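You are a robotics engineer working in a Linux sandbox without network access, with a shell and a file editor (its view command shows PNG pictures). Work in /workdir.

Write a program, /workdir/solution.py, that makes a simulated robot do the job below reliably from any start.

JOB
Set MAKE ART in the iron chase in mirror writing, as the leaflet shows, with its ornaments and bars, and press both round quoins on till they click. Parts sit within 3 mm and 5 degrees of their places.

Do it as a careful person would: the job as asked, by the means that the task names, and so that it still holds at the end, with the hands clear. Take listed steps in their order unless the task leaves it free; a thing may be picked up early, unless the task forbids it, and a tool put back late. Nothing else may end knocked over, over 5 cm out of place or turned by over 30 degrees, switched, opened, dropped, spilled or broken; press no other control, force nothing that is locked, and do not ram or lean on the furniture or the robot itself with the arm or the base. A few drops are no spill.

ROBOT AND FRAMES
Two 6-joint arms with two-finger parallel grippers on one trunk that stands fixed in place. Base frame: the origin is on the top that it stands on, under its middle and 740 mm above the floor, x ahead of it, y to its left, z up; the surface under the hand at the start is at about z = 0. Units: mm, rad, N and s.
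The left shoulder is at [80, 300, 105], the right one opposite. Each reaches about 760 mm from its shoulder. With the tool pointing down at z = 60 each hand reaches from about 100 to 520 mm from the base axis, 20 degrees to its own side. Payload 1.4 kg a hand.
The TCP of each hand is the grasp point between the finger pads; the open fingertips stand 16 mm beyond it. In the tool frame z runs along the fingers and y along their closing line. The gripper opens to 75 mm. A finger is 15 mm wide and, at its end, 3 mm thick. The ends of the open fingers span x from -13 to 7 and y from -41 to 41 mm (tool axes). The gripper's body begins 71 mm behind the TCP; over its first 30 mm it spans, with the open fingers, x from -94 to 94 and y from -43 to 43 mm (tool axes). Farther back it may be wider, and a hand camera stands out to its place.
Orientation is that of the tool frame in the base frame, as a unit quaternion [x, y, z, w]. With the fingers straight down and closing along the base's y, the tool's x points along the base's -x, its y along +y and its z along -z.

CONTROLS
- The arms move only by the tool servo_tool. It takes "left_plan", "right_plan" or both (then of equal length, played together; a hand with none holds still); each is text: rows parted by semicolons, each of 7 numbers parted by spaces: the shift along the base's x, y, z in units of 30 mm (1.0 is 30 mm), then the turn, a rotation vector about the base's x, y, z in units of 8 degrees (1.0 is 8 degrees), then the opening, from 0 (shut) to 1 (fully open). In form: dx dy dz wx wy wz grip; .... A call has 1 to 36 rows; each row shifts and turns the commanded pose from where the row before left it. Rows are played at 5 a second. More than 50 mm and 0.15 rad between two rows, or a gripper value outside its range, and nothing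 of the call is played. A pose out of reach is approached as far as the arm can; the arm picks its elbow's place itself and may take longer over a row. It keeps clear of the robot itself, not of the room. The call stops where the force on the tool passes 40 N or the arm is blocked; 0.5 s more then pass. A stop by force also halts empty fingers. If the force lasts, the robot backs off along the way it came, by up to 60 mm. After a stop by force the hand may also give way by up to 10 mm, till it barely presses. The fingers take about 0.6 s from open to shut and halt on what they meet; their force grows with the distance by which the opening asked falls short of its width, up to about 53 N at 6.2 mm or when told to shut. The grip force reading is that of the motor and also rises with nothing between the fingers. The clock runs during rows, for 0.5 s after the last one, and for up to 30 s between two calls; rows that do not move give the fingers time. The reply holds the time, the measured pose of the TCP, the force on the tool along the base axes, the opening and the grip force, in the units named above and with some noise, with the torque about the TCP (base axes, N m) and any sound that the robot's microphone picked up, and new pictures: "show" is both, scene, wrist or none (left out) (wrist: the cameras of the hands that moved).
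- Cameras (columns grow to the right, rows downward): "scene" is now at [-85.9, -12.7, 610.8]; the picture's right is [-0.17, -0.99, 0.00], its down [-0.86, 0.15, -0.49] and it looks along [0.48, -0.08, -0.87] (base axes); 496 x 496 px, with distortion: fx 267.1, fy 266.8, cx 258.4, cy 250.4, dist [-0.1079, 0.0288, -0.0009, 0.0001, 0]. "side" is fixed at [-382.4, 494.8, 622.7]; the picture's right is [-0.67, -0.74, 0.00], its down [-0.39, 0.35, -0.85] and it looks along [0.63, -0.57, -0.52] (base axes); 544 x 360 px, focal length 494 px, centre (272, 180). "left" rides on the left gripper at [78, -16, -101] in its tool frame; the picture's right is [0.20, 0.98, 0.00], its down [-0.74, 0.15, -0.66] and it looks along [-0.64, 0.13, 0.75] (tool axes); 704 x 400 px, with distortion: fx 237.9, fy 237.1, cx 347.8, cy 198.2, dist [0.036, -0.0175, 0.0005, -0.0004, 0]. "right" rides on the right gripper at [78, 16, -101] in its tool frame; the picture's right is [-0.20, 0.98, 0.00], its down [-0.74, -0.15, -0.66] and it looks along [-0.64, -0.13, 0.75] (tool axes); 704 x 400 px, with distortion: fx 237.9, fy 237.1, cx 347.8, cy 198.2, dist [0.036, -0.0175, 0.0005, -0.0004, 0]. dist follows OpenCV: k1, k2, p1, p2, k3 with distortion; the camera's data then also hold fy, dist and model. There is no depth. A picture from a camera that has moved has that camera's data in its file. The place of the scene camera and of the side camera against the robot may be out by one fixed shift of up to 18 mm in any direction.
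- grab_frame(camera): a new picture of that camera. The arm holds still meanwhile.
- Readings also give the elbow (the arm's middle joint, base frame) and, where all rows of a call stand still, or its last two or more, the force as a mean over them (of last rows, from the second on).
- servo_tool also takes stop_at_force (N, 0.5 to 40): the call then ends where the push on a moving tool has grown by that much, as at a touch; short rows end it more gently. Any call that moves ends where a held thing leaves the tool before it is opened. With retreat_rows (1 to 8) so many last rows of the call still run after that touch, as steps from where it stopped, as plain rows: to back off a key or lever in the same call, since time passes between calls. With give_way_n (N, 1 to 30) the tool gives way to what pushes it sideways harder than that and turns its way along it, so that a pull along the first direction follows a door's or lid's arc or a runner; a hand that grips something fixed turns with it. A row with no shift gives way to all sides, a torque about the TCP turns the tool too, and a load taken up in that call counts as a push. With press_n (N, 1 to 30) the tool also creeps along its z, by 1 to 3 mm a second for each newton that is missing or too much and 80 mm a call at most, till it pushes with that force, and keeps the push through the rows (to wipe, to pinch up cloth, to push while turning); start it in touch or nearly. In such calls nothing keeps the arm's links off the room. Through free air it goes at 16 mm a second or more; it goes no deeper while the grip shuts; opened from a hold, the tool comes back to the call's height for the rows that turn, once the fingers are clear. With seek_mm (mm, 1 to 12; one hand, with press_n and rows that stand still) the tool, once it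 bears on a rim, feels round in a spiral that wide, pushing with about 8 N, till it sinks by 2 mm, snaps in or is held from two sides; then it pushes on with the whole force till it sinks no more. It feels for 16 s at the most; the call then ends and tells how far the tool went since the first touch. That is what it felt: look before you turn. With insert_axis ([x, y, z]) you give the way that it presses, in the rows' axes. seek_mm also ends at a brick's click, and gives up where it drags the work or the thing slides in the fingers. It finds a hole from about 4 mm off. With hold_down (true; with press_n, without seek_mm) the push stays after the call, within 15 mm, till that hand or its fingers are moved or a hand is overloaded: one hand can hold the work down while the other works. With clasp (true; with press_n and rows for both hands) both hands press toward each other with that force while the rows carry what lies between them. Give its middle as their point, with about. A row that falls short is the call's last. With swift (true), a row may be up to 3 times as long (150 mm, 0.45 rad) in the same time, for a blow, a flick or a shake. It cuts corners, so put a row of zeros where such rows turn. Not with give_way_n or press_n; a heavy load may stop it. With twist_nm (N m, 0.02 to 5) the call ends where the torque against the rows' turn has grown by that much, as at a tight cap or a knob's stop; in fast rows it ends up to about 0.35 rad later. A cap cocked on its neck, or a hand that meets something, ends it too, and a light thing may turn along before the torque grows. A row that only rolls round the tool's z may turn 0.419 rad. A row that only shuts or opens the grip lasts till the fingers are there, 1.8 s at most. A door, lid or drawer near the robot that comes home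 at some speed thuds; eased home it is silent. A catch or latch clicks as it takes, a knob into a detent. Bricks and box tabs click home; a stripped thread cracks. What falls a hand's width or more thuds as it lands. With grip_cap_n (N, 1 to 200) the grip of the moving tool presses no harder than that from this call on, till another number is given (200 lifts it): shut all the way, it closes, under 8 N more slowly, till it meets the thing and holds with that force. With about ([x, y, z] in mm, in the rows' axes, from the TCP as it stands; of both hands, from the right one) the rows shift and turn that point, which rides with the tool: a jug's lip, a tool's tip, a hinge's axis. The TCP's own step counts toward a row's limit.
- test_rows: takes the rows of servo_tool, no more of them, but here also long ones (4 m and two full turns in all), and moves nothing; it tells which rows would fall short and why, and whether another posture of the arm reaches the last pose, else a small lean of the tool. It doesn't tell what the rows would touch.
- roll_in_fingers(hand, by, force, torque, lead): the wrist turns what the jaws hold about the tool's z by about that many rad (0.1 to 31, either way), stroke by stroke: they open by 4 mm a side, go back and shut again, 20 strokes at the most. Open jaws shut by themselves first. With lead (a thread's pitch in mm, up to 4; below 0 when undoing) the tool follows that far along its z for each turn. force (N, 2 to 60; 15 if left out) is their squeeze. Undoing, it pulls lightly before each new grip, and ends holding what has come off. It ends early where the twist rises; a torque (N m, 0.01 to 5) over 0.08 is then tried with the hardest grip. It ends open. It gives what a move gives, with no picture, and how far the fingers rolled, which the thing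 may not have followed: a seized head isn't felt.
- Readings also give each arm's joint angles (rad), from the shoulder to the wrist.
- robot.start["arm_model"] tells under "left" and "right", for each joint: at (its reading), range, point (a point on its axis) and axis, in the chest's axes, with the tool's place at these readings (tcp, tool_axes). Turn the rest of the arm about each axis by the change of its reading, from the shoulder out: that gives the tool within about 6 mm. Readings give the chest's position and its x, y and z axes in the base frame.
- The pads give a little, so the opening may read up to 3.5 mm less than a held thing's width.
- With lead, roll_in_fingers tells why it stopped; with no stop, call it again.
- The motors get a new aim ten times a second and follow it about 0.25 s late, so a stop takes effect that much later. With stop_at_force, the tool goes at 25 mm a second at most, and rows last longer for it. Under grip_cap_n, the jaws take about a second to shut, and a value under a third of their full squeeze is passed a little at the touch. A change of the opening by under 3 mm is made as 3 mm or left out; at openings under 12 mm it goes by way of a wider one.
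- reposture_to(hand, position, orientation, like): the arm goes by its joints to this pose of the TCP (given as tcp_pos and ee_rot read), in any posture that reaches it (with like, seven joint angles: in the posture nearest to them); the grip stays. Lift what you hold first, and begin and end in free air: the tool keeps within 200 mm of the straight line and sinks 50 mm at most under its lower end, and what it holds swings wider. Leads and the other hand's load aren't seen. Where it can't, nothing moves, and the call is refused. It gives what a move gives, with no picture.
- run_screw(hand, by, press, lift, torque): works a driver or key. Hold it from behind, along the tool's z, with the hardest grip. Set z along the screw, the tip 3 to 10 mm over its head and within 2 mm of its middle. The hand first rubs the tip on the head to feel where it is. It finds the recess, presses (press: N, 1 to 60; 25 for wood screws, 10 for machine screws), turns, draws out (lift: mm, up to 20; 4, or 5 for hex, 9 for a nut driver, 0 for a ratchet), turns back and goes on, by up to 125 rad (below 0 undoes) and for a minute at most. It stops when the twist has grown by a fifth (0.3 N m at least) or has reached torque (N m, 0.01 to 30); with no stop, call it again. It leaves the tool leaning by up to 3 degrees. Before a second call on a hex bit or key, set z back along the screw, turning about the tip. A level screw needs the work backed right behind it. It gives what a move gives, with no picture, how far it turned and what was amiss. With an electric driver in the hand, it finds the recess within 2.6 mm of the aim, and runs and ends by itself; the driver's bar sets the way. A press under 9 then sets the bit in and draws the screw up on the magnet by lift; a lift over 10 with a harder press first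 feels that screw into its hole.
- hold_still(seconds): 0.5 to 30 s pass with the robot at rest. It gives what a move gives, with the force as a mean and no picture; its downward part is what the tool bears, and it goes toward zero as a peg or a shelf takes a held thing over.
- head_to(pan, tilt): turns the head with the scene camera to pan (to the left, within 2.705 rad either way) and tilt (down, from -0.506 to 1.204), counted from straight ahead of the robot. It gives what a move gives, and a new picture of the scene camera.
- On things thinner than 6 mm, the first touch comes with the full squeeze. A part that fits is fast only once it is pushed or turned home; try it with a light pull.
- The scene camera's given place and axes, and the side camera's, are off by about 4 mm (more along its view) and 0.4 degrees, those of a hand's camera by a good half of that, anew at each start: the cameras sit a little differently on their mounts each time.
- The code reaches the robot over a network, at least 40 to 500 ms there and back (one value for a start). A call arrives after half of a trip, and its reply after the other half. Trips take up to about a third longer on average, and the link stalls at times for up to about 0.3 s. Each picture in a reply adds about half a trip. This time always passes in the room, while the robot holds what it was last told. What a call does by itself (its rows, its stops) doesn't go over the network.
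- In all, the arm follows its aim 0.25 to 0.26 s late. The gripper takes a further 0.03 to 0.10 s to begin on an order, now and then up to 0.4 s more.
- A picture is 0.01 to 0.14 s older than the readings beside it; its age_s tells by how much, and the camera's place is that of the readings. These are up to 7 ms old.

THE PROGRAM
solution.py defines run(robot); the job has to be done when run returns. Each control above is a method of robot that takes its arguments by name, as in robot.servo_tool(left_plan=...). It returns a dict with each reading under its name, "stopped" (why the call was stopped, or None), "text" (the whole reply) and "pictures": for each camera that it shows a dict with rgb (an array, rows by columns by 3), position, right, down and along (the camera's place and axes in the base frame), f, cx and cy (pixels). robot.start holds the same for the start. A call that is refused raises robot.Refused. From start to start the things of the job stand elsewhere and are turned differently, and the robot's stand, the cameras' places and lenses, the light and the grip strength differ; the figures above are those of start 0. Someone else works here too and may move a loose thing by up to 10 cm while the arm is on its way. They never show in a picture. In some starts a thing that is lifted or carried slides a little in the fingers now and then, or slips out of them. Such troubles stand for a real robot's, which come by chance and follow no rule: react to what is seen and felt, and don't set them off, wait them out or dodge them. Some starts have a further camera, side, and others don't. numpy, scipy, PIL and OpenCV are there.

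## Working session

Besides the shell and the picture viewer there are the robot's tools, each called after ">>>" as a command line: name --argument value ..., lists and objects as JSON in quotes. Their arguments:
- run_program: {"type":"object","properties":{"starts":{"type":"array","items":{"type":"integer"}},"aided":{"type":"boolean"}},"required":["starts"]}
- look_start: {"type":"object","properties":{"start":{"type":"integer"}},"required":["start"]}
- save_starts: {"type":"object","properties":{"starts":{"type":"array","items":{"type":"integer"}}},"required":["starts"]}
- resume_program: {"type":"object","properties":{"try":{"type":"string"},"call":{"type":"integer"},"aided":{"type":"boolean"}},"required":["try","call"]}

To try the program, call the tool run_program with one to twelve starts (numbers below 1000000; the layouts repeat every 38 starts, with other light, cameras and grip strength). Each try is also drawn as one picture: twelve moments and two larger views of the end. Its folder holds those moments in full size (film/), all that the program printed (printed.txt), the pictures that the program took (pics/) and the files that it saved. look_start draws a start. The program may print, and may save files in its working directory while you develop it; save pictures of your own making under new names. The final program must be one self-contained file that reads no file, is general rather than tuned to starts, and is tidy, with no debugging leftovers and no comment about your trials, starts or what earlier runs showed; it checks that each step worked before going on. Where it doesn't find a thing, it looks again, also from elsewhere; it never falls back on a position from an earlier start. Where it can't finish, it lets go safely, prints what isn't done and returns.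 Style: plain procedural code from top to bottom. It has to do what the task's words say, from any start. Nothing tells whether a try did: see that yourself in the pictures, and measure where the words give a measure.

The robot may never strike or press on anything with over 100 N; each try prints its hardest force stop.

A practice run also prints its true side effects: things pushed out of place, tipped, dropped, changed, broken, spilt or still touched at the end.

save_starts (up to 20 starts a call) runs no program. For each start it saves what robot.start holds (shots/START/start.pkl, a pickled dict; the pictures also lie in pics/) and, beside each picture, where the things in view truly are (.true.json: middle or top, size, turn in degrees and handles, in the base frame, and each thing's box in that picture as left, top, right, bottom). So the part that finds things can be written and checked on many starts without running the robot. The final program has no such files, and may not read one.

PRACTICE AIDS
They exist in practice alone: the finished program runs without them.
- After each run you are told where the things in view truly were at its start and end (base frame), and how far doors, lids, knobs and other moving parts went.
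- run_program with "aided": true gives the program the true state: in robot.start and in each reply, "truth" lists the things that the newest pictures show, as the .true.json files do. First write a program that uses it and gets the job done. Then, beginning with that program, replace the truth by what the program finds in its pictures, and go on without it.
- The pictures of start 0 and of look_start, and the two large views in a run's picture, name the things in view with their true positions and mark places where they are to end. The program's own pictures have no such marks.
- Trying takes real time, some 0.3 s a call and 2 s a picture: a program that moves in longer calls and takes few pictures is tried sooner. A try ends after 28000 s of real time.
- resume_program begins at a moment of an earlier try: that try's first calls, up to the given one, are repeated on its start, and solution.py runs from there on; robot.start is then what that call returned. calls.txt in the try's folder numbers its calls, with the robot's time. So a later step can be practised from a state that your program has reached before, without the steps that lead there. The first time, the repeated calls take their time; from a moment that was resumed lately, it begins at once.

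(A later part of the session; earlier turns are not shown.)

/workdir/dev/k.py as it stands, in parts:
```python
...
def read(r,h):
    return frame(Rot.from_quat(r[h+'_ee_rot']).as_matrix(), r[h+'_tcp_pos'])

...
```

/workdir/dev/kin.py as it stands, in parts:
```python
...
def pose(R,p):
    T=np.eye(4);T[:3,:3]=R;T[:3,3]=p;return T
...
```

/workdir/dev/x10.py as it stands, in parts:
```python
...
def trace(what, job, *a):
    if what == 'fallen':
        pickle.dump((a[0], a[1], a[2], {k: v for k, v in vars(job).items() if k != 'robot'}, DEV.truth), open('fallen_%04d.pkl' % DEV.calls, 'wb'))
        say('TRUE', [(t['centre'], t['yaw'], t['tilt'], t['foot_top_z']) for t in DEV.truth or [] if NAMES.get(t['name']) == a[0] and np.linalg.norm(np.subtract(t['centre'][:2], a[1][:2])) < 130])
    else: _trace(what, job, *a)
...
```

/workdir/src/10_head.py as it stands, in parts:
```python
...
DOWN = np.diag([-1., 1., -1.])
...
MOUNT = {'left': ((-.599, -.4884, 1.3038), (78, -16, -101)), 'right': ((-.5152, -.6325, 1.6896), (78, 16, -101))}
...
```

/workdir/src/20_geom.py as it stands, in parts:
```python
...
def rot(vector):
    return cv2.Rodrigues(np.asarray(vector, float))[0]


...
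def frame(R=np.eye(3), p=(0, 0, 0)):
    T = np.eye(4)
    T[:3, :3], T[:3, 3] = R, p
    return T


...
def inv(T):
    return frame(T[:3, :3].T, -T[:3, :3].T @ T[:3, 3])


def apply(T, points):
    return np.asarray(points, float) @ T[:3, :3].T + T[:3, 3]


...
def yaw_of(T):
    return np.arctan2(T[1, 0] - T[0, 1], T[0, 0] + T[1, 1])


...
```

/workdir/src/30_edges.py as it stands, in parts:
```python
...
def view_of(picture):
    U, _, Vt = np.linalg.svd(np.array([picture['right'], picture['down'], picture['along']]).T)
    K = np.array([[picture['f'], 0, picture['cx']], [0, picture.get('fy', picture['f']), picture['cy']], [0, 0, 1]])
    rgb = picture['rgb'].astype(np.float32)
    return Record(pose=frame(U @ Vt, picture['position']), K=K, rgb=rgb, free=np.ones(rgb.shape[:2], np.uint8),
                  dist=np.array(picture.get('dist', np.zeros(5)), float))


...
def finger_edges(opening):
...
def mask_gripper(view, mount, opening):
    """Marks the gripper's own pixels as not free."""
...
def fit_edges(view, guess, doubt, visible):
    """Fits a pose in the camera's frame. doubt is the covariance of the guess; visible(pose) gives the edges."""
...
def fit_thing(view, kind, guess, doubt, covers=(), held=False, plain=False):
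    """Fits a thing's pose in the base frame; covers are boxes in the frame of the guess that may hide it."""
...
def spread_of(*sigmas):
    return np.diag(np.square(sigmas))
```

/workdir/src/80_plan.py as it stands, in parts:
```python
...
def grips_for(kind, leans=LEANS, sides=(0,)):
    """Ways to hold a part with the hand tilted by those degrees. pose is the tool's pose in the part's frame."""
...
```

```bash
cd /workdir; cat src/30_edges.py | sed -n 1,240p; python3 - <<'E'
import cv2,numpy as np
d='runs/058_start2048/pics/'
ims=[cv2.imread(d+f+'_left.png') for f in ('783','793','795','803')]
cv2.imwrite('v/a.png',np.vstack([np.hstack(ims[:2]),np.hstack(ims[2:])]))
E
```

```text
# ---------------------------------------------------------------- fitting a thing's edges to a picture

def view_of(picture):
    U, _, Vt = np.linalg.svd(np.array([picture['right'], picture['down'], picture['along']]).T)
    K = np.array([[picture['f'], 0, picture['cx']], [0, picture.get('fy', picture['f']), picture['cy']], [0, 0, 1]])
    rgb = picture['rgb'].astype(np.float32)
    return Record(pose=frame(U @ Vt, picture['position']), K=K, rgb=rgb, free=np.ones(rgb.shape[:2], np.uint8),
                  dist=np.array(picture.get('dist', np.zeros(5)), float))


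def pixels(view, points):
    """Pixel places of points given in the camera's frame."""
    depth = np.maximum(points[..., 2], 1e-3)
    x, y = points[..., 0] / depth, points[..., 1] / depth
    k1, k2, p1, p2, k3 = view.dist
    r = np.minimum(x * x + y * y, 3.6)
    u, v = x * k + 2 * p1 * x * y + p2 * (r + 2 * x * x), y * k + 2 * p2 * x * y + p1 * (r + 2 * y * y)
    return np.clip(np.stack([view.K[0, 0] * u + view.K[0, 2], view.K[1, 1] * v + view.K[1, 2]], -1), -9999, 9999)


def sample(image, uv, how=cv2.INTER_LINEAR):
    uv = uv.astype(np.float32)
    return cv2.remap(image, uv[..., 0], uv[..., 1], how, borderValue=0)


def line(a, b, step, trim=1.5):
    """Rows of point and direction along an edge."""
    a, b = np.array(a, float), np.array(b, float)
    length = np.linalg.norm(b - a)
    count = max(1, int(round((length - 2 * trim) / step)))
    places = trim + (length - 2 * trim) * (np.arange(count) + .5) / count
    return np.c_[a + places[:, None] * (b - a) / length, np.tile((b - a) / length, (count, 1))]


def corners(x, y, z):
    return [(x, y, z), (-x, y, z), (-x, -y, z), (x, -y, z)]


def outline(points, step):
    return np.vstack([line(a, b, step) for a, b in zip(points, points[1:] + points[:1])
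                      if np.linalg.norm(np.subtract(a, b)) > 3.5])


def circle(x, y, z, radius, count):
    a = np.arange(count) * 2 * np.pi / count
    return np.c_[x + radius * np.cos(a), y + radius * np.sin(a), 0 * a + z, -np.sin(a), np.cos(a), 0 * a]


def glyph_mask(kind):
    """The glyph on a grid of 0.2 mm that spans 60 mm."""
    return cv2.fillPoly(np.zeros((301, 301), np.uint8),
                        [np.rint((np.array(p) + 30) * 5).astype(np.int32) for p in GLYPHS[kind]], 1)


SOFT_GLYPHS = {kind: cv2.GaussianBlur(glyph_mask(kind).astype(np.float32), (0, 0), 5) for kind in GLYPHS}


def edges_of(kind, eye, plain=False):
    """The edges of a thing that an eye sees, both in the thing's frame. plain leaves a block's glyph out."""
    if kind == 'chase':
        edges = np.vstack([outline(corners(*OUTER, WALL_TOP), 3), outline(corners(*OUTER, 0), 12),
                           outline(corners(*INNER, WALL_TOP), 3)])
        return edges[~hidden(eye, edges[:, :3], chase_boxes(np.eye(4)))]
    x, y, z = np.array(SIZE[kind]) * (.5, .5, 1)
    if kind == 'quoin':
        toward, spread = np.arctan2(eye[1], eye[0]), np.arccos(min(1., x / np.hypot(*eye[:2])))
        top, foot = circle(0, 0, z, x - .3, 48), circle(0, 0, 0, QUOIN_FOOT, 32)
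        flanks = [line((x * np.cos(a), x * np.sin(a), 8), (x * np.cos(a), x * np.sin(a), z), 1.5)
                  for a in (toward - spread, toward + spread)]
        top = top if eye[2] > z else top[top[:, :2] @ eye[:2] > x * x]
        if eye[2] < 0:
            return np.vstack([top, foot, circle(0, 0, 0, BORE, 12)] + flanks)
        return np.vstack([top, foot[foot[:, :2] @ eye[:2] > QUOIN_FOOT * (x + .35 * eye[2])]] + flanks)
    step, x, y, z = (2, x, y, z) if kind in GLYPHS else (2.5, x - .25, y - .25, z - .25)
    top, foot = corners(x, y, z), corners(x, y, 0)
    edges = np.vstack([outline(top, step), outline(foot, step)] + [line(a, b, step) for a, b in zip(top, foot)])
    edges = edges[~hidden(eye, edges[:, :3], [box(np.eye(4), (-x, -y, 0), (x, y, z))])]
    if plain or kind not in GLYPHS:
        return edges
    glyph = np.vstack([outline([(*p, GLYPH_TOP) for p in shape], step) for shape in GLYPHS[kind]])
    glyph[(eye[0] - glyph[:, 0]) * glyph[:, 4] > (eye[1] - glyph[:, 1]) * glyph[:, 3], 2] = z
    outward = np.r_[np.full(len(edges), -1.2), np.full(len(glyph), 1.2)][:, None]
    edges, mask = np.vstack([edges, glyph]), glyph_mask(kind)
    beside = edges[:, :2] + outward * np.c_[edges[:, 4], -edges[:, 3]]
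    covered = np.zeros(len(edges), bool)
    for height in np.linspace(z, GLYPH_TOP, 3):
        on_ray = beside + (eye[:2] - beside) * np.maximum(height - edges[:, 2:3], 0) / (eye[2] - edges[:, 2:3])
        cell = np.clip(np.rint((on_ray + 30) * 5).astype(int), 0, 300)
        covered |= (mask[cell[:, 1], cell[:, 0]] > 0) & (edges[:, 2] > z - .1)
    return edges[~covered]


def finger_edges(opening):
    edges = []
    for side in (-1, 1):
        p = FINGER * (1, side, 1) + (0, side * opening / 2, 0)
        edges += [line(p[0], p[1], 1, 2), line(p[1], p[2], 1, .8), line(p[3], p[4], 1, .8),
                  line(p[4], p[5], 1.5, 2), line(p[5], p[6], 1.5, 2)]
    return np.vstack(edges)


def mask_gripper(view, mount, opening):
    """Marks the gripper's own pixels as not free."""
    hulls = [np.array([(x, y, z) for x, z in ((11, -58), (-60, -58), (11, -150), (-60, -150)) for y in (-45, 45)])]
    for side in (-1, 1):
        tip = np.vstack([FINGER[1:6], [(6.5, 0, -12.5), (-29, 0, -12.5), (-29, 5, -12.5)]])
        root = np.array([(6.5, 0, -12.5), (6.5, 7.5, -12.5), (-29, 0, -12.5), (8, 26, -52), (8, 26, -75),
                         (8, 0, -75), (-70, 0, -58), (-60, 26, -75)])
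        hulls += [p * (1, side, 1) + (0, side * opening / 2, 0) for p in (tip, root)]
    for hull in hulls:
        uv = np.rint(pixels(view, apply(inv(mount), hull))).astype(np.int32)
        cv2.fillConvexPoly(view.free, cv2.convexHull(uv), 0)
    view.free = cv2.erode(view.free, np.ones((5, 5), np.uint8))


def probe_edges(view, pose, edges, reach):
    """For each edge point: how a twist of the pose moves it across its edge, and the contrast along that way."""
    points = edges[:, :3]
    uv = pixels(view, apply(pose, points))
    tangent = pixels(view, apply(pose, points + edges[:, 3:])) - uv
    tangent /= np.linalg.norm(tangent, axis=1, keepdims=True) + 1e-9
    normal = tangent[:, ::-1] * (1, -1)
    steps = np.diag([1e-2] * 3 + [1e-4] * 3)
    slopes = np.stack([((pixels(view, apply(nudged(pose, s), points)) - uv) * normal).sum(1) / s.sum()
                       for s in steps], 1)
    across = np.arange(-reach - 3, reach + 3.01, .5)
    grid = uv[:, None] + across[None, :, None] * normal[:, None]
    colours = np.mean([sample(view.rgb, grid + s * tangent[:, None], cv2.INTER_CUBIC)
                       for s in (-1.5, -.5, .5, 1.5)], 0)
    inside = ((grid > 4) & (grid < np.array(view.free.shape[::-1]) - 5)).all(2)
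    free = (sample(view.free, grid, cv2.INTER_NEAREST) > 0) & inside & (apply(pose, points)[:, 2:] > 20)
    change = 2 * np.linalg.norm(gaussian_filter1d(colours, 1.6, axis=1, order=1), axis=2)
    contrast = free * change / (np.linalg.norm(gaussian_filter1d(colours, 3, axis=1), axis=2) + 40)
    return slopes, across[6:-6], contrast[:, 6:-6], free[:, 6:-6]


def fit_edges(view, guess, doubt, visible):
    """Fits a pose in the camera's frame. doubt is the covariance of the guess; visible(pose) gives the edges."""
    scales = np.linalg.cholesky(doubt + 1e-12 * np.eye(6))
    u, random = np.zeros(6), np.random.default_rng(0)
    failed = Record(pose=guess, twist=np.zeros(6), doubt=doubt, share=0., count=0, expected=0)
    for spread in (1, .4, .15):
        pose = nudged(guess, scales @ u)
        edges = visible(pose)
        if len(edges) < 8:
            return failed
        slopes, _, _, free = probe_edges(view, pose, edges, 4)
        if free.any(1).sum() < 8:
            return failed
        reach = 3 * spread * np.percentile(np.linalg.norm(slopes @ scales, axis=1)[free.any(1)], 80)
        if reach < 2:
            break
        reach = int(np.clip(reach, 4, 70))
        slopes, across, contrast, free = probe_edges(view, pose, edges, reach)
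        used = free.any(1)
        A, contrast, free = slopes[used] @ scales, contrast[used], free[used]
        peaks = np.clip((contrast * (contrast >= maximum_filter1d(contrast, 5, axis=1)) - .008) / .04, 0, 1)
        mean, cov = np.zeros(6), np.eye(6) * spread ** 2
        for _ in range(9):
            tries = np.vstack([mean, random.multivariate_normal(mean, cov, 2000)])
            blur = max(2., .4 * np.sqrt(np.median(((A @ cov) * A).sum(1))))
            reward = np.where(free, np.minimum(gaussian_filter1d(peaks, blur, axis=1) * blur * 2.507, 1), .3)
            cell = np.clip(np.rint((tries @ A.T + reach) * 2).astype(int), 0, len(across) - 1)
            score = reward[np.arange(len(A)), cell].sum(1) - .5 * ((tries + u) ** 2).sum(1)
            best = tries[np.argsort(-score)[:50]]
            mean, cov = best[:16].mean(0), 1.3 * np.cov(best.T) + 1e-8 * np.eye(6)
        u = u + mean
    for reach, noise in ((4, 1.5), (3, 1.), (2, .6), (2, .4)):
        pose = nudged(guess, scales @ u)
        edges = visible(pose)
        if len(edges) < 8:
            return failed
        slopes, across, contrast, free = probe_edges(view, pose, edges, reach)
        A, middle = slopes @ scales, contrast[:, 1:-1]
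        is_peak = (middle > contrast[:, :-2]) & (middle >= contrast[:, 2:]) & free[:, :-2] & free[:, 2:]
        merit = is_peak * np.minimum(middle, .08) * np.exp(-(across[1:-1] / reach) ** 2)
        k, i = merit.argmax(1) + 1, np.arange(len(A))
        before, peak, after = contrast[i, k - 1], contrast[i, k], contrast[i, k + 1]
        found = across[k] + np.clip(.25 * (before - after) / np.minimum(before - 2 * peak + after, -1e-9), -1, 1)
        trust, step = np.clip((peak - .008) / .04, 0, 1) * (merit.max(1) > 0), np.zeros(6)
        for _ in range(5):
            weight = trust / (1 + ((found - A @ step) / noise) ** 2) ** 2
            information = (A.T * weight) @ A + np.eye(6)
            step = np.linalg.solve(information, (A.T * weight) @ found - u)
        u = u + step
    count = int(((np.abs(found - A @ step) < 1) & (trust > .1)).sum())
    expected = free[:, len(across) // 2].sum()
    return Record(pose=nudged(guess, scales @ u), twist=scales @ u, count=count, expected=expected,
                  doubt=scales @ np.linalg.inv(information) @ scales.T, share=count / max(1, expected))


def overhang(view, kind, pose, covers):
    """How far along its length a bar lies from that pose, going by where the colour of its top ends."""
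    half, top, eye = SIZE[kind][0] / 2, SIZE[kind][2], apply(inv(pose), view.pose[:3, 3])
    along, shifts = np.arange(-half - 35, half + 36), np.arange(-30, 31)
    points = np.c_[along, 0 * along, 0 * along + top]
    uv = pixels(view, apply(inv(view.pose) @ pose, points))[None]
    shown = (sample(view.free, uv, cv2.INTER_NEAREST)[0] > 0) & ~hidden(eye, points, covers)
    logs, middle = np.log(sample(view.rgb, uv)[0] + 10), shown & (np.abs(along) < .7 * half)
    if middle.sum() < 10:
        return 0
    own = np.median(logs[middle & (logs.sum(1) >= np.percentile(logs[middle].sum(1), 70))], 0)
    alike = np.linalg.norm(np.diff(logs - own), axis=1) < .2
    shown &= logs.max(1) > own.max() - .6
    enter = along - shifts[:, None]
    leave = enter + (along - eye[0]) * top / (eye[2] - top)
    past = (np.minimum(enter, leave) > half) | (np.maximum(enter, leave) < -half)
    wrong = (shown & np.where(alike, past, np.abs(enter) < half)).sum(1) + .1 * np.abs(shifts)
    return shifts[wrong.argmin()] if wrong[shifts == 0] - wrong.min() > 2.5 else 0


def fit_thing(view, kind, guess, doubt, covers=(), held=False, plain=False):
    """Fits a thing's pose in the base frame; covers are boxes in the frame of the guess that may hide it."""
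    to_camera = inv(view.pose) @ guess

    def visible(pose):
        edges = edges_of(kind, inv(pose)[:3, 3], plain)
        if kind == 'chase':
            return edges[~hidden(inv(pose)[:3, 3], edges[:, :3], covers)]
        return edges[~hidden(inv(to_camera)[:3, 3], apply(inv(to_camera) @ pose, edges[:, :3]), covers)]

    fit = fit_edges(view, to_camera, doubt, visible)
    if kind in LENGTHWISE and not held:
        moved = [(into @ inv(to_camera) @ fit.pose, low, high) for into, low, high in covers]
        along = overhang(view, kind, view.pose @ fit.pose, moved)
        if along: trace('say', None, 'OVERHANG', kind, along, fit.share)  #D
        if along:
            other = fit_edges(view, to_camera @ shift(fit.twist[0] + along, 0, 0), doubt, visible)
            fit = other if other.share > fit.share else fit
    fit.pose = view.pose @ fit.pose
    return fit


def spread_of(*sigmas):
    return np.diag(np.square(sigmas))
```

View /workdir/v/a.png

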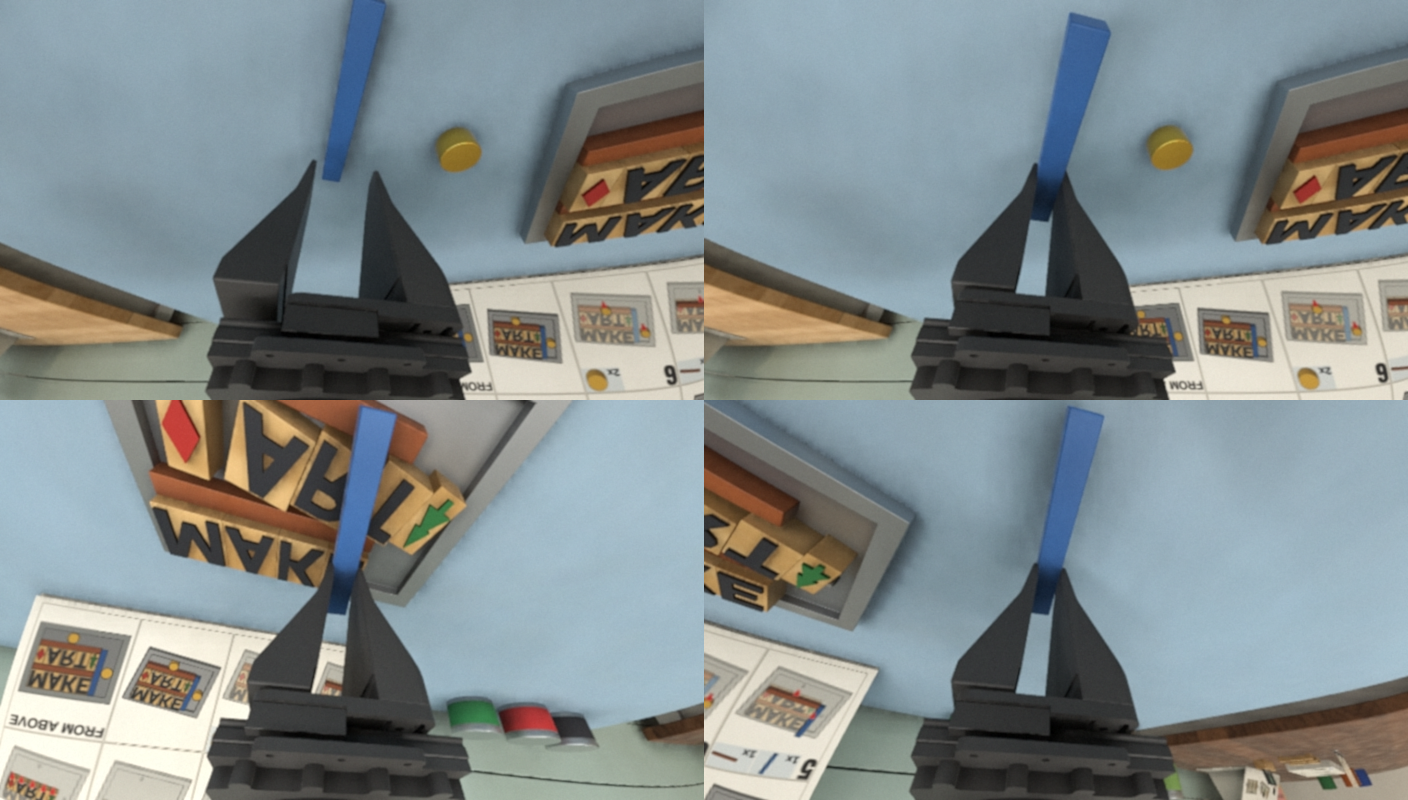

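```bash
cd /workdir; cat > dev/q48.py <<'E'
exec(open('/workdir/dev/lib.py').read())
d='/workdir/runs/058_start2048/pics/'
def V(n):
    j=json.load(open(d+n+'.json')); j['rgb']=cv2.imread(d+n+'.png')[:,:,::-1]; return view_of(j)
mount=frame(rot(MOUNT['left'][0]),MOUNT['left'][1])
v=V('819_left'); fit=fit_edges(v,inv(mount),spread_of(2.5,2,2.5,.002,.002,.002),lambda p:finger_edges(75)); print('mount',fit.share); mount=inv(fit.pose)
for n in ('783_left','793_left','795_left','803_left'):
    v=V(n); hand=v.pose@inv(mount); mask_gripper(v,mount,14)
    print(n,'tcp',hand[:3,3],'lean',np.degrees(np.arccos(-hand[2,2])), 'yaw', np.degrees(yaw_of(hand@frame(DOWN))))
    if n[:3]=='783': continue
    res=[]
    for g in grips_for('side bar',(-10,0,10,20,30,40)):
        if g.pose[0,0]>0: continue
        ih=inv(g.pose); to=np.kron(np.eye(2),ih[:3,:3].T)
        f=fit_thing(v,'side bar',hand@ih,to@spread_of(5,.4,5,.01,.1,.01)@to.T,held=True)
        res.append((f.count,f.share,f.pose))
    res.sort(key=lambda r:-r[0])
    for c,s,P in res[:3]:
        T=inv(P)@hand
        print('   ',c,round(s,2),'tcp in bar',T[:3,3],'lean in bar',np.degrees(np.arccos(-T[2,2])),'ends z',apply(P,[(-55,0,0),(55,0,0)])[:,2])
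E
python3 dev/q48.py; python3 - <<'E'
L=[l.split() for l in open('/workdir/runs/058_start2048/calls.txt')]
print([ ' '.join(l) for l in L[695:745]])
E
```

```text
mount 0.9900990099009901
783_left tcp [266.33 -92.16  57.13] lean 8.907073603228577 yaw -28.210060408821878
793_left tcp [264.23 -96.76  60.04] lean 8.785182535529069 yaw -28.838233888387304
    70 0.7 tcp in bar [20.89 -0.27 16.87] lean in bar 8.058086554160155 ends z [42.82 43.33]
    70 0.7 tcp in bar [20.97 -0.2  16.58] lean in bar 8.592544513546098 ends z [43.84 43.31]
    62 0.61 tcp in bar [23.49 -0.1  15.64] lean in bar 7.107419304824904 ends z [42.75 45.08]
795_left tcp [384.98 202.08  64.89] lean 11.90182929498842 yaw 4.4079552932978885
    65 0.57 tcp in bar [22.25  1.47 23.68] lean in bar 27.227148874077145 ends z [63.7  33.17]
    45 0.45 tcp in bar [24.2   0.33 22.83] lean in bar 0.3826682022306451 ends z [27.83 48.27]
    43 0.48 tcp in bar [33.91  1.11 30.97] lean in bar 12.998889448775326 ends z [37.   33.38]
803_left tcp [243.05 357.32  49.65] lean 9.478572861160984 yaw 30.71878663116569
    97 0.89 tcp in bar [23.75  0.06 26.24] lean in bar 0.2864137520317271 ends z [10.72 28.98]
    95 0.87 tcp in bar [23.4   0.13 26.  ] lean in bar 0.4749977130067289 ends z [11.88 28.85]
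    82 0.87 tcp in bar [28.84  0.33 23.55] lean in bar 3.776204734173247 ends z [ 7.7  32.68]
['696 1257.3 s servo_tool', '697 1257.4 s test_rows', '698 1257.5 s test_rows', '699 1259.1 s servo_tool', '700 1259.3 s test_rows', '701 1259.4 s test_rows', '702 1264.6 s servo_tool', '703 1265.4 s servo_tool', '704 1267.4 s servo_tool', '705 1269.7 s servo_tool', '706 1271.1 s servo_tool', '707 1272.7 s servo_tool', '708 1275.1 s servo_tool', '709 1275.9 s servo_tool', '710 1281.0 s servo_tool', '711 1281.8 s servo_tool', '712 1283.9 s servo_tool', '713 1286.1 s servo_tool', '714 1287.3 s servo_tool', '715 1288.9 s servo_tool', '716 1291.3 s servo_tool', '717 1293.7 s test_rows', '718 1293.8 s test_rows', '719 1298.4 s servo_tool', '720 1298.5 s test_rows', '721 1298.7 s test_rows', '722 1300.5 s servo_tool', '723 1300.6 s test_rows', '724 1300.7 s test_rows', '725 1307.3 s servo_tool', '726 1308.1 s servo_tool', '727 1310.2 s servo_tool', '728 1312.4 s servo_tool', '729 1313.8 s servo_tool', '730 1315.3 s servo_tool', '731 1316.7 s servo_tool', '732 1318.1 s servo_tool', '733 1319.7 s servo_tool', '734 1322.1 s servo_tool', '735 1322.9 s servo_tool', '736 1327.3 s servo_tool', '737 1328.1 s servo_tool', '738 1328.4 s test_rows', '739 1328.5 s test_rows', '740 1331.9 s servo_tool', '741 1333.3 s head_to', '742 1334.2 s test_rows', '743 1334.3 s test_rows', '744 1336.5 s servo_tool', '745 1337.4 s servo_tool']
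```

```bash
cd /workdir; ls -d runs/05[3-7]_* | wc -l; f=runs/055_start3046/trace.txt; grep -n "STATE\|PLAN" $f | sed -n 9,16p; awk '/PLAN long bar/{c++} c==1' $f | head -60 | cut -c1-230
```

```text
41
385:[169 280s] STATE 2 K
388:[169 280s] PLAN K right 0.0 33 53 0.44 None
442:[191 322s] STATE 2 K
476:[205 345s] STATE 3 E
485:[210 352s] PLAN E left 0.22 42 62 4.06 [340. -10.]
523:[228 384s] STATE 3 E
533:[234 393s] PLAN E right 0.22 42 62 0.52 None
586:[257 432s] STATE 3 E
[273 465s] PLAN long bar right 0.0 14 34 0.0 None
[274 466s]   send right [ 384.21 -136.18   59.88] lag [ 3. -8. -9.  5.  3. -2.] F [0.96, 0.27, -1.09] open 34.4 0.0
[274 466s]  travel right 0.63 [8, 8, 28, 28] 0
[275 470s]   send right [ 390.62 -433.57   53.43] lag [ -3. -17.  14. -12.  -2.   7.] F [3.56, -0.54, 0.15] open 34.4 0.0
[276 471s]   send right [ 390.62 -433.57   53.43] lag [ -3. -16.  13. -11.  -2.   7.] F [3.6, -0.02, 0.19] open 34.4 0.1
[276 471s]  look #57 right
[276 471s]  fit long bar share 0.79 144 d [ 0.95  1.45 -0.69  2.35  0.24  7.55] sd [0.3  0.18 1.14 5.83 6.   2.27] at [ 393.54 -432.63    1.42] -109.18
[276 471s]  fit long bar share 0.73 134 d [ 0.96  2.02 -4.18  0.28 -1.18  4.74] sd [0.29 0.13 0.75 5.64 5.81 2.15] at [ 394.08 -432.82   -2.07] -109.34
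[276 471s]  fit quoin share 0.42 27 d [ 3.61 -3.37 -0.62  0.14  0.11 -0.56] sd [  0.7    0.25   1.29   6.05   6.09 133.38] at [ 298.34 -437.91    1.53] -48.1
[276 471s]  fit quoin share 0.88 56 d [ 0.64 -3.12 -6.47  0.25 -0.28 -0.49] sd [  0.57   0.15   0.87   5.94   5.94 133.38] at [ 296.55 -435.53   -4.32] -48.09
[276 471s] bore 0.0029342175
[276 471s]  settle 0 2.54 12.51 False
[277 473s]   send right [ 391.45 -433.51   41.07] lag [ -4. -20.  21. -20.   4.  11.] F [4.68, -0.23, 0.71] open 34.4 0.2
[277 473s]  settle 1 1.12 0.16 True
[277 473s]  settle 0 1.12 20.16 True
[278 475s]   send right [ 388.88 -433.67   17.1 ] lag [-1.  6.  9. -9.  2.  4.] F [-0.31, 0.12, 1.4] open 34.4 0.1
[278 475s]  settle 1 4.51 -3.81 True
[279 477s]   send right [ 391.8  -434.02   19.16] lag [ -1. -16.   3.  -5.   6.   4.] F [2.47, -0.28, -0.78] open 34.4 0.1
[279 477s]  settle 2 1.19 -1.76 True
[280 478s]   send right [ 391.76 -434.01   19.26] lag [ -1. -16.   3.  -5.   6.   4.] F [1.48, 0.08, -0.06] open 12.8 56.9
[281 481s]   send right [ 392.59 -434.24   56.07] lag [ 1.  4. -4.  4.  3.  2.] F [-2.86, 1.15, -1.09] open 12.8 56.5
[282 482s]   send right [ 392.59 -434.24   56.17] lag [ 1.  5. -3.  3.  3.  2.] F [-2.41, 0.59, -1.04] open 12.8 57.5
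[282 482s]  look #58 right
[282 482s]  fit long bar share 0.73 76 d [-0.38 -0.24 -1.24  4.39 -2.79  2.3 ] sd [ 0.3   0.19  1.05  9.13 21.24  4.21] at [ 393.08 -431.93   37.2 ] -109.09
[283 484s]   send right [ 392.28 -434.41   56.5 ] lag [  0. -24.  -2.   5.   4.   3.] F [0.23, 0.1, -1.82] open 12.8 57.2
[283 484s]  travel right 0.27 [8, 8, 28, 28] 0
[284 487s]   send right [ 372.06 -181.66   58.84] lag [ 3. -7.  3. -4. -3. -4.] F [1.74, -0.12, 0.45] open 12.8 57.5
[285 488s]   send right [ 372.06 -181.66   58.84] lag [ 3. -7.  3. -4. -3. -4.] F [1.52, 0.32, 0.2] open 12.8 56.7
[285 488s]  look #59 right
[285 488s]  fit chase share 0.99 201 d [ 1.22  0.25 -0.04  1.03  2.01 -0.87] sd [0.12 0.12 0.13 3.33 1.91 1.3 ] at [ 368.85 -170.37   -0.04] -91.71
[285 488s]  fit long bar share 0.77 80 d [-0.17  0.03 -0.45  0.97 -1.11 -2.91] sd [ 0.32  0.18  1.03  8.74 16.72  3.46] at [ 371.81 -179.02   39.44] -91.86
[285 488s]  settle 0 3.59 9.48 False
[286 490s]   send right [ 372.39 -184.39   48.84] lag [ -5. -16.  14. -13. -10.  10.] F [3.19, 2.72, 0.64] open 12.8 56.6
[286 490s]  settle 1 1.43 -0.5 True
[287 490s]   send right [ 372.29 -184.5    48.84] lag [ -5. -16.  13. -13. -10.  10.] F [2.32, 2.27, 0.33] open 12.8 57.4
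[287 490s]  look #60 right
[287 490s]  fit chase share 0.97 203 d [ 0.32  0.47 -0.23  0.98  2.02  0.01] sd [0.1  0.12 0.12 3.22 1.74 1.22] at [ 369.19 -170.13   -0.23] -91.69
[287 490s]  fit long bar share 0.78 81 d [ 0.08  0.06 -0.25 -0.4  -6.   -1.1 ] sd [ 0.3   0.17  0.99  8.66 14.13  3.12] at [ 372.92 -181.58   29.25] -91.95
[287 490s]  settle 0 1.83 -0.55 True
[288 492s]   send right [ 371.81 -185.12   48.45] lag [ -4. -14.   9. -13. -10.  11.] F [1.53, 1.6, -0.03] open 12.8 57.2
[288 492s]  settle 1 2.47 -0.94 True
[289 494s]   send right [ 373.52 -184.92   48.33] lag [ -3. -13.   7.  -9.  -8.   9.] F [3.8, 2.06, 0.18] open 12.8 57.2
[289 494s]  settle 2 0.8 -1.05 True
[289 494s]  settle 0 0.8 22.95 True
[290 496s]   send right [ 373.22 -184.98   26.34] lag [ -3.  15.   4. -12.   6.  10.] F [-4.01, -0.16, 2.17] open 12.8 56.8
[290 496s]  settle 1 1.88 0.93 True
[291 497s]   send right [ 373.22 -184.98   26.34] lag [ -3.  15.   4. -12.   6.  10.] F [-3.08, 0.02, 2.47] open 12.8 57.1
[291 497s]  look #61 right
[291 497s]  fit chase share 0.9 174 d [-0.51 -0.01  0.37  1.76  3.53  0.93] sd [0.08 0.18 0.12 3.72 1.84 1.13] at [ 368.88 -169.42    0.37] -91.63
[291 497s]  fit long bar share 0.88 91 d [-0.1   0.03 -0.41 -2.56  6.02 -0.93] sd [ 0.24  0.16  0.92  7.95 12.53  2.85] at [ 373.17 -182.31    6.27] -91.88
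[291 497s] held off long bar [ 1.75 -1.13  0.95]
[292 499s]   send right [ 373.59 -185.2    26.23] lag [  8.  23.   3. -17.  -6.   6.] F [-1.57, -1.62, 3.85] open 12.8 57.3
[292 499s] released [0 0 0] [-0.    0.    1.    0.84]
[293 500s]   send right [ 373.31 -184.99   23.78] lag [  8.  11.   8. -21.  -7.   6.] F [-2.24, -1.7, 1.97] open 18.0 0.1
[294 503s]   send right [ 373.66 -184.93   53.39] lag [ 8.  9. -7.  4. -7.  2.] F [-3.38, -1.81, -1.0] open 18.0 0.0
[294 503s] STATE 4 long bar
[295 504s]   send right [ 373.55 -185.07   53.78] lag [ 7.  8. -6.  2. -6.  3.] F [-2.4, -1.43, -0.84] open 74.8 0.1
[296 505s]   send right [ 373.55 -185.07   53.78] lag [ 7.  8. -6.  2. -6.  3.] F [-2.8, -1.53, -1.0] open 74.8 0.1
[296 505s]  look #62 right
[296 505s]  fit chase share 0.97 218 d [ 0.61 -0.13  0.34  0.13  1.07 -0.02] sd [0.1  0.14 0.11 3.08 1.37 1.76] at [ 368.72 -170.41    0.34] -91.67
```

```bash
cd /workdir; cat > dev/slides.py <<'E'
import glob,re,sys,numpy as np
N=0
for f in sorted(glob.glob('/workdir/runs/0[45]*/trace.txt')):
    kind=None; held=False; k=0; last=None
    for l in open(f):
        m=re.search(r'PLAN (.*?) (left|right)',l)
        if m: kind=m[1]; k=0
        m=re.search(r'open ([\d.]+) ([\d.]+)$',l)
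        if m: held=float(m[1])>8 and float(m[2])>30
        m=re.search(r'\[(\d+) .*fit (.*?) share ([\d.]+) (\d+) d \[(.*?)\].* at \[(.*?)\]',l)
        if m and held and m[2]==kind:
            d=np.array(m[5].split(),float); k+=1; N+=k==1
            z=float(m[6].split()[2])
            if z>20 and (np.linalg.norm(d[:3])>4.5 or abs(d[3:]).max()>70 or float(m[3])<.5) and k<=4:
                print(f.split('/')[3],m[1],kind,k,m[3],d.round(0),z)
print(N)
E
python3 dev/slides.py > /tmp/sl.txt; tail -1 /tmp/sl.txt; wc -l /tmp/sl.txt; grep -c bar /tmp/sl.txt; grep '^05' /tmp/sl.txt | head -90
```

```text
1307
169 /tmp/sl.txt
12
052_start3013 323 long bar 3 0.81 [  4.   0.   2.   2. 130.   6.] 33.44
052_start3013 646 tree 2 0.41 [-1.  0. -0. -1. -6.  1.] 35.12
052_start3013 646 tree 3 0.97 [ 8.  0.  7. -6. 23.  7.] 42.52
052_start3014 528 A 2 0.22 [ -2.  -0.  -1.  -0. -26.   0.] 33.19
052_start3014 528 A 3 0.37 [ 6.  0.  5. -0. -9.  0.] 38.35
052_start3015 217 A 2 0.4 [ 1.  0.  1. -2. -0. -0.] 32.52
052_start3015 217 A 3 0.96 [ 6.  0.  6. -0. 32. -0.] 37.69
052_start3015 851 tree 2 0.36 [ -1.  -0.  -1.   0. -12.   0.] 30.55
052_start3015 851 tree 3 0.98 [ 5.  0. 10. -3. 38.  1.] 40.98
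052_start3015 1191 quoin 2 0.25 [-1.  0. -1. -0. -9. -0.] 33.62
052_start3015 1191 quoin 3 0.62 [ 8.  0.  4.  0. -6.  0.] 38.95
052_start3016 537 A 2 0.27 [ 0. -0.  0.  0.  3.  0.] 33.65
052_start3016 537 A 3 0.45 [  5.  -0.   7.   0. 258.  -0.] 40.11
052_start3016 713 R 2 0.3 [ 5.  0.  2. -1. 42.  0.] 35.43
052_start3016 713 R 3 0.42 [  7.   0.   3.  -1. 139.  -1.] 36.63
052_start3016 1051 side bar 2 0.39 [-0. -0.  1.  1.  7.  9.] 34.5
052_start3016 1051 side bar 3 0.74 [  3.   0.   5.  -1. 304.  -5.] 38.83
052_start3017 214 E 2 0.26 [ 1.  0.  1. -2.  7.  1.] 37.39
052_start3017 214 E 3 0.28 [  3.   0.   1.  -2. -63.  -0.] 37.74
052_start3017 662 side bar 1 0.15 [ -0.   0.  -0.   1. -11.  -1.] 35.73
052_start3017 662 side bar 2 0.65 [  0.  -1.   4.   9. -91. -17.] 40.22
052_start3018 367 A 2 0.29 [ -5.  -0.  -4.  -0. -18.   1.] 30.22
052_start3018 367 A 3 0.44 [-11.  -0.   1.   2.  21.   0.] 35.37
052_start3018 449 R 2 0.21 [ 0.  0.  0. -0.  5.  0.] 33.62
052_start3019 597 R 2 0.42 [ 3.  0.  2. -0. 26. -0.] 37.71
052_start3019 597 R 3 0.47 [ 4.  0.  1. -0. 14. -0.] 36.75
052_start3019 938 quoin 2 0.43 [ -1.   0.  -1.  -0. -13.  -0.] 32.37
052_start3020 237 E 2 0.33 [ 1. -0.  1.  1. 11.  1.] 38.4
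052_start3020 237 E 3 0.35 [  3.  -0. -11.   2. 144.   1.] 26.54
052_start3020 816 quoin 3 0.0 [0. 0. 0. 0. 0. 0.] 21.72
052_start3020 816 quoin 4 0.0 [0. 0. 0. 0. 0. 0.] 21.72
052_start3021 469 A 2 0.22 [-1.  0. -1.  0. -9. -1.] 34.53
052_start3021 469 A 3 0.23 [  -8.    0.   -7.   -2. -198.   -0.] 28.16
052_start3021 603 T 2 0.31 [ 1.  0.  0. -2.  7. -2.] 36.22
052_start3021 603 T 3 0.32 [ 1.  0. -5. -2. -3. -3.] 31.2
052_start3021 951 quoin 2 0.71 [ -4.   0.  -1.  -1. -40.  -0.] 32.47
052_start3021 951 quoin 3 0.0 [0. 0. 0. 0. 0. 0.] 20.1
052_start3021 951 quoin 4 0.0 [0. 0. 0. 0. 0. 0.] 20.1
052_start3023 176 A 2 0.21 [ 0.  0.  1. -1.  0.  0.] 34.67
052_start3023 176 A 3 0.18 [  7.   0.   5.  -1. 161.   0.] 39.01
052_start3023 790 tree 1 0.27 [  0.  -0.  -0.   0.  -0. -10.] 58.52
052_start3023 790 tree 2 0.45 [  1.   2.   0.  -1.   0. -43.] 60.81
052_start3023 796 tree 3 0.34 [ 0. -0.  0. -0. -0. -4.] 53.96
052_start3023 1250 tree 1 0.44 [-0.  0.  0.  1. -1. -2.] 60.75
052_start3023 1250 tree 2 0.55 [ -0.   1.   5. -23.   0.  -0.] 61.78
052_start3023 1257 tree 3 0.22 [-0.  0.  0. -1. -1. -1.] 36.62
052_start3023 1257 tree 4 0.56 [ -0.   0.   5. -70.  -1.  -1.] 41.66
052_start3023 1615 quoin 2 0.35 [-1.  0. -1. -1. -9. -0.] 33.66
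052_start3023 1615 quoin 3 0.32 [ -0.  -0.   0.   0. -71.  -0.] 34.81
052_start3023 1615 quoin 4 0.0 [0. 0. 0. 0. 0. 0.] 20.32
052_start3023 1649 quoin 3 0.0 [0. 0. 0. 0. 0. 0.] 20.04
052_start3023 1649 quoin 4 0.0 [0. 0. 0. 0. 0. 0.] 20.04
052_start3023 1680 quoin 3 0.0 [0. 0. 0. 0. 0. 0.] 20.08
052_start3023 1680 quoin 4 0.0 [0. 0. 0. 0. 0. 0.] 20.08
052_start3024 226 E 2 0.27 [-0.  0. -1. -0. -7. -1.] 32.94
052_start3024 226 E 3 0.29 [  5.  -0.  -5.   1. -35.   1.] 28.51
052_start3024 597 R 2 0.31 [ -2.   0.  -1.  -1. -17.   2.] 33.16
052_start3024 597 R 3 0.59 [11. -0. -4. -1. 32.  2.] 30.48
054_start3018 260 E 2 0.3 [ 2.  0.  1. -1.  4. -1.] 34.39
054_start3018 260 E 3 0.62 [  2.   0.  -4.  -1. 250.  -0.] 29.64
054_start3018 614 tree 2 0.2 [-0.  0. -0. -1. -4.  0.] 32.65
054_start3018 614 tree 3 0.37 [  7.   0.   4.   1. -25.  -1.] 36.59
054_start3025 380 A 2 0.15 [ 0.  0.  0. -1.  5.  0.] 38.2
054_start3025 380 A 3 0.3 [12.  0.  0. -2.  4. -1.] 38.35
054_start3025 485 R 2 0.48 [ 2. -0.  1.  1. -7.  2.] 38.05
054_start3025 485 R 3 0.65 [  3.  -0.  -4.  -1. 134.   4.] 33.71
054_start3025 863 quoin 3 0.0 [0. 0. 0. 0. 0. 0.] 20.91
054_start3025 863 quoin 4 0.0 [0. 0. 0. 0. 0. 0.] 20.91
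054_start3026 194 A 2 0.7 [ 4. -0.  4.  1. 12.  3.] 40.43
054_start3026 633 T 2 0.16 [ -2.  -0.  -3.   2. -20.  -0.] 27.97
054_start3026 633 T 3 0.26 [-11.  -0.  -4.   1. -32.   1.] 27.02
054_start3026 1017 quoin 3 0.0 [0. 0. 0. 0. 0. 0.] 21.6
054_start3026 1017 quoin 4 0.0 [0. 0. 0. 0. 0. 0.] 21.6
054_start3026 1104 quoin 3 0.0 [0. 0. 0. 0. 0. 0.] 21.5
054_start3026 1104 quoin 4 0.0 [0. 0. 0. 0. 0. 0.] 21.5
054_start3026 1134 quoin 3 0.0 [0. 0. 0. 0. 0. 0.] 21.02
054_start3026 1134 quoin 4 0.0 [0. 0. 0. 0. 0. 0.] 21.02
054_start3027 94 M 1 0.44 [ 3. -0. -1.  2. 53. -3.] 38.67
054_start3027 94 M 2 0.9 [  0.  -0. -12.   1.  29.  -2.] 27.34
054_start3027 305 E 2 0.37 [ 2. -0.  1.  0.  9. -1.] 36.59
054_start3027 305 E 3 0.47 [ -5.   0.  -1.  -2. -90.  -2.] 34.51
054_start3028 201 K 2 0.32 [ 0. -0.  0. -0. -9.  1.] 31.5
054_start3028 201 K 3 0.51 [ -4.   0.  -3.   1. 129.  -1.] 27.63
054_start3028 237 K 1 0.29 [ 0. -1.  0.  9.  2.  3.] 61.37
054_start3028 237 K 2 0.38 [  1.  -0.  11. -91.   9.   3.] 62.64
054_start3028 239 K 3 0.43 [ 0. -1.  0.  5.  0.  2.] 35.8
054_start3028 239 K 4 0.36 [ 0.  2.  9. 20.  1.  3.] 44.32
054_start3028 741 tree 2 0.3 [ 1. -0.  1.  0. 11.  0.] 33.33
054_start3028 741 tree 3 0.52 [ 6. -0.  4.  1. 11. -1.] 36.11
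054_start3029 898 quoin 2 0.39 [ 1.  0.  1. -0.  6. -0.] 34.69
```

```bash
cd /workdir; grep bar /tmp/sl.txt; echo; grep '^055\|^053' /tmp/sl.txt; for r in 040 041 042 043 044 045 046 047 048 049 050 051 052 053 054 055 056 057; do d=$(ls -d runs/${r}_* | head -1); echo $r $(ls -d runs/${r}_* | wc -l) $(tail -40 $d/solution.py | grep -c -i "forced\|drop\|slip") $(grep -c "^$r" /tmp/sl.txt); done; cat dev/x10.py
```

```text
052_start3013 323 long bar 3 0.81 [  4.   0.   2.   2. 130.   6.] 33.44
052_start3016 1051 side bar 2 0.39 [-0. -0.  1.  1.  7.  9.] 34.5
052_start3016 1051 side bar 3 0.74 [  3.   0.   5.  -1. 304.  -5.] 38.83
052_start3017 662 side bar 1 0.15 [ -0.   0.  -0.   1. -11.  -1.] 35.73
052_start3017 662 side bar 2 0.65 [  0.  -1.   4.   9. -91. -17.] 40.22
054_start3031 840 side bar 2 0.45 [-0. -0. -0. -0. 14. 12.] 36.17
054_start3031 840 side bar 3 0.8 [ -6.   0.   7.   2. 233.  -4.] 43.54
055_start3038 619 side bar 1 0.46 [ -0.   1.  -1.  -1. -21. -14.] 38.69
055_start3038 619 side bar 2 0.68 [   4.   -0.  -14.   -2. -143.   -9.] 25.04
056_start3035 817 side bar 2 0.83 [   1.    0.   -7.   -0. -143.   -2.] 32.27
056_start3050 791 long bar 2 0.47 [-0. -1.  2.  5. -4.  1.] 32.37
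056_start3050 791 long bar 3 0.54 [-0. -0.  5.  3. 24.  1.] 35.72

055_start3038 619 side bar 1 0.46 [ -0.   1.  -1.  -1. -21. -14.] 38.69
055_start3038 619 side bar 2 0.68 [   4.   -0.  -14.   -2. -143.   -9.] 25.04
040 2 0 0
041 11 0 0
042 1 0 0
043 1 0 0
044 4 0 0
045 1 0 0
046 6 0 0
047 5 0 0
048 12 0 0
049 6 0 2
050 1 0 0
051 12 0 0
052 11 7 58
053 1 0 0
054 12 7 50
055 12 0 2
056 8 7 35
057 8 7 21
# practice scenario: the hand lets parts go over the form, to exercise the recovery
DEV.rng = None; DEV.drops = None
_trace = trace
def trace(what, job, *a):
    if what == 'fallen':
        pickle.dump((a[0], a[1], a[2], {k: v for k, v in vars(job).items() if k != 'robot'}, DEV.truth), open('fallen_%04d.pkl' % DEV.calls, 'wb'))
        say('TRUE', [(t['centre'], t['yaw'], t['tilt'], t['foot_top_z']) for t in DEV.truth or [] if NAMES.get(t['name']) == a[0] and np.linalg.norm(np.subtract(t['centre'][:2], a[1][:2])) < 130])
    else: _trace(what, job, *a)
def dropping(step):
    def wrapped(job, arm, seat):
        if DEV.rng is None:
            DEV.rng = np.random.default_rng(int(abs(job.chase[0, 3] * 1000)))
            DEV.drops = {int(DEV.rng.choice(c)) for c in ([1, 2, 3, 5, 6], [7, 8, 9], [4, 10, 11], [12, 13])}
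        number = open_places(job)[0]
        if number in DEV.drops:
            DEV.drops.remove(number); part = arm.load
            for _ in range(30):
                spot = apply(job.chase, (DEV.rng.uniform(-100, 100), DEV.rng.uniform(-82, 82), 0))
                goal = job.chase @ seat @ inv(part.in_hand)
                goal = shift(*(spot - (job.chase @ seat)[:3, 3])[:2], 0) @ goal
                goal = frame(rot([0, 0, DEV.rng.uniform(-.6, .6)]) @ goal[:3, :3], goal[:3, 3])
                if strain(job, arm, [goal])[0] < 3 and distances(spot + (0, 0, 10), chase_boxes(job.chase)[:4] + [part_box(p.kind, pose_of(job, p)) for p in job.parts if p.done]) < 8 and find_route(job, arm, raised(goal, HOVER)): break
            go_over(job, arm, goal)
            say('DROP', part.kind, number, apply(inv(job.chase), spot))
            arm.load = None; set_opening(job, arm, part.width + 14); arm.load = part
            job.fallen = part.kind
            lose(job, part, shift(*DEV.rng.uniform(-35, 35, 2), 0) @ tool_pose(job, arm), 'the %s was let go')
        return step(job, arm, seat)
    return wrapped
set_in, set_quoin = dropping(set_in), dropping(set_quoin)
```

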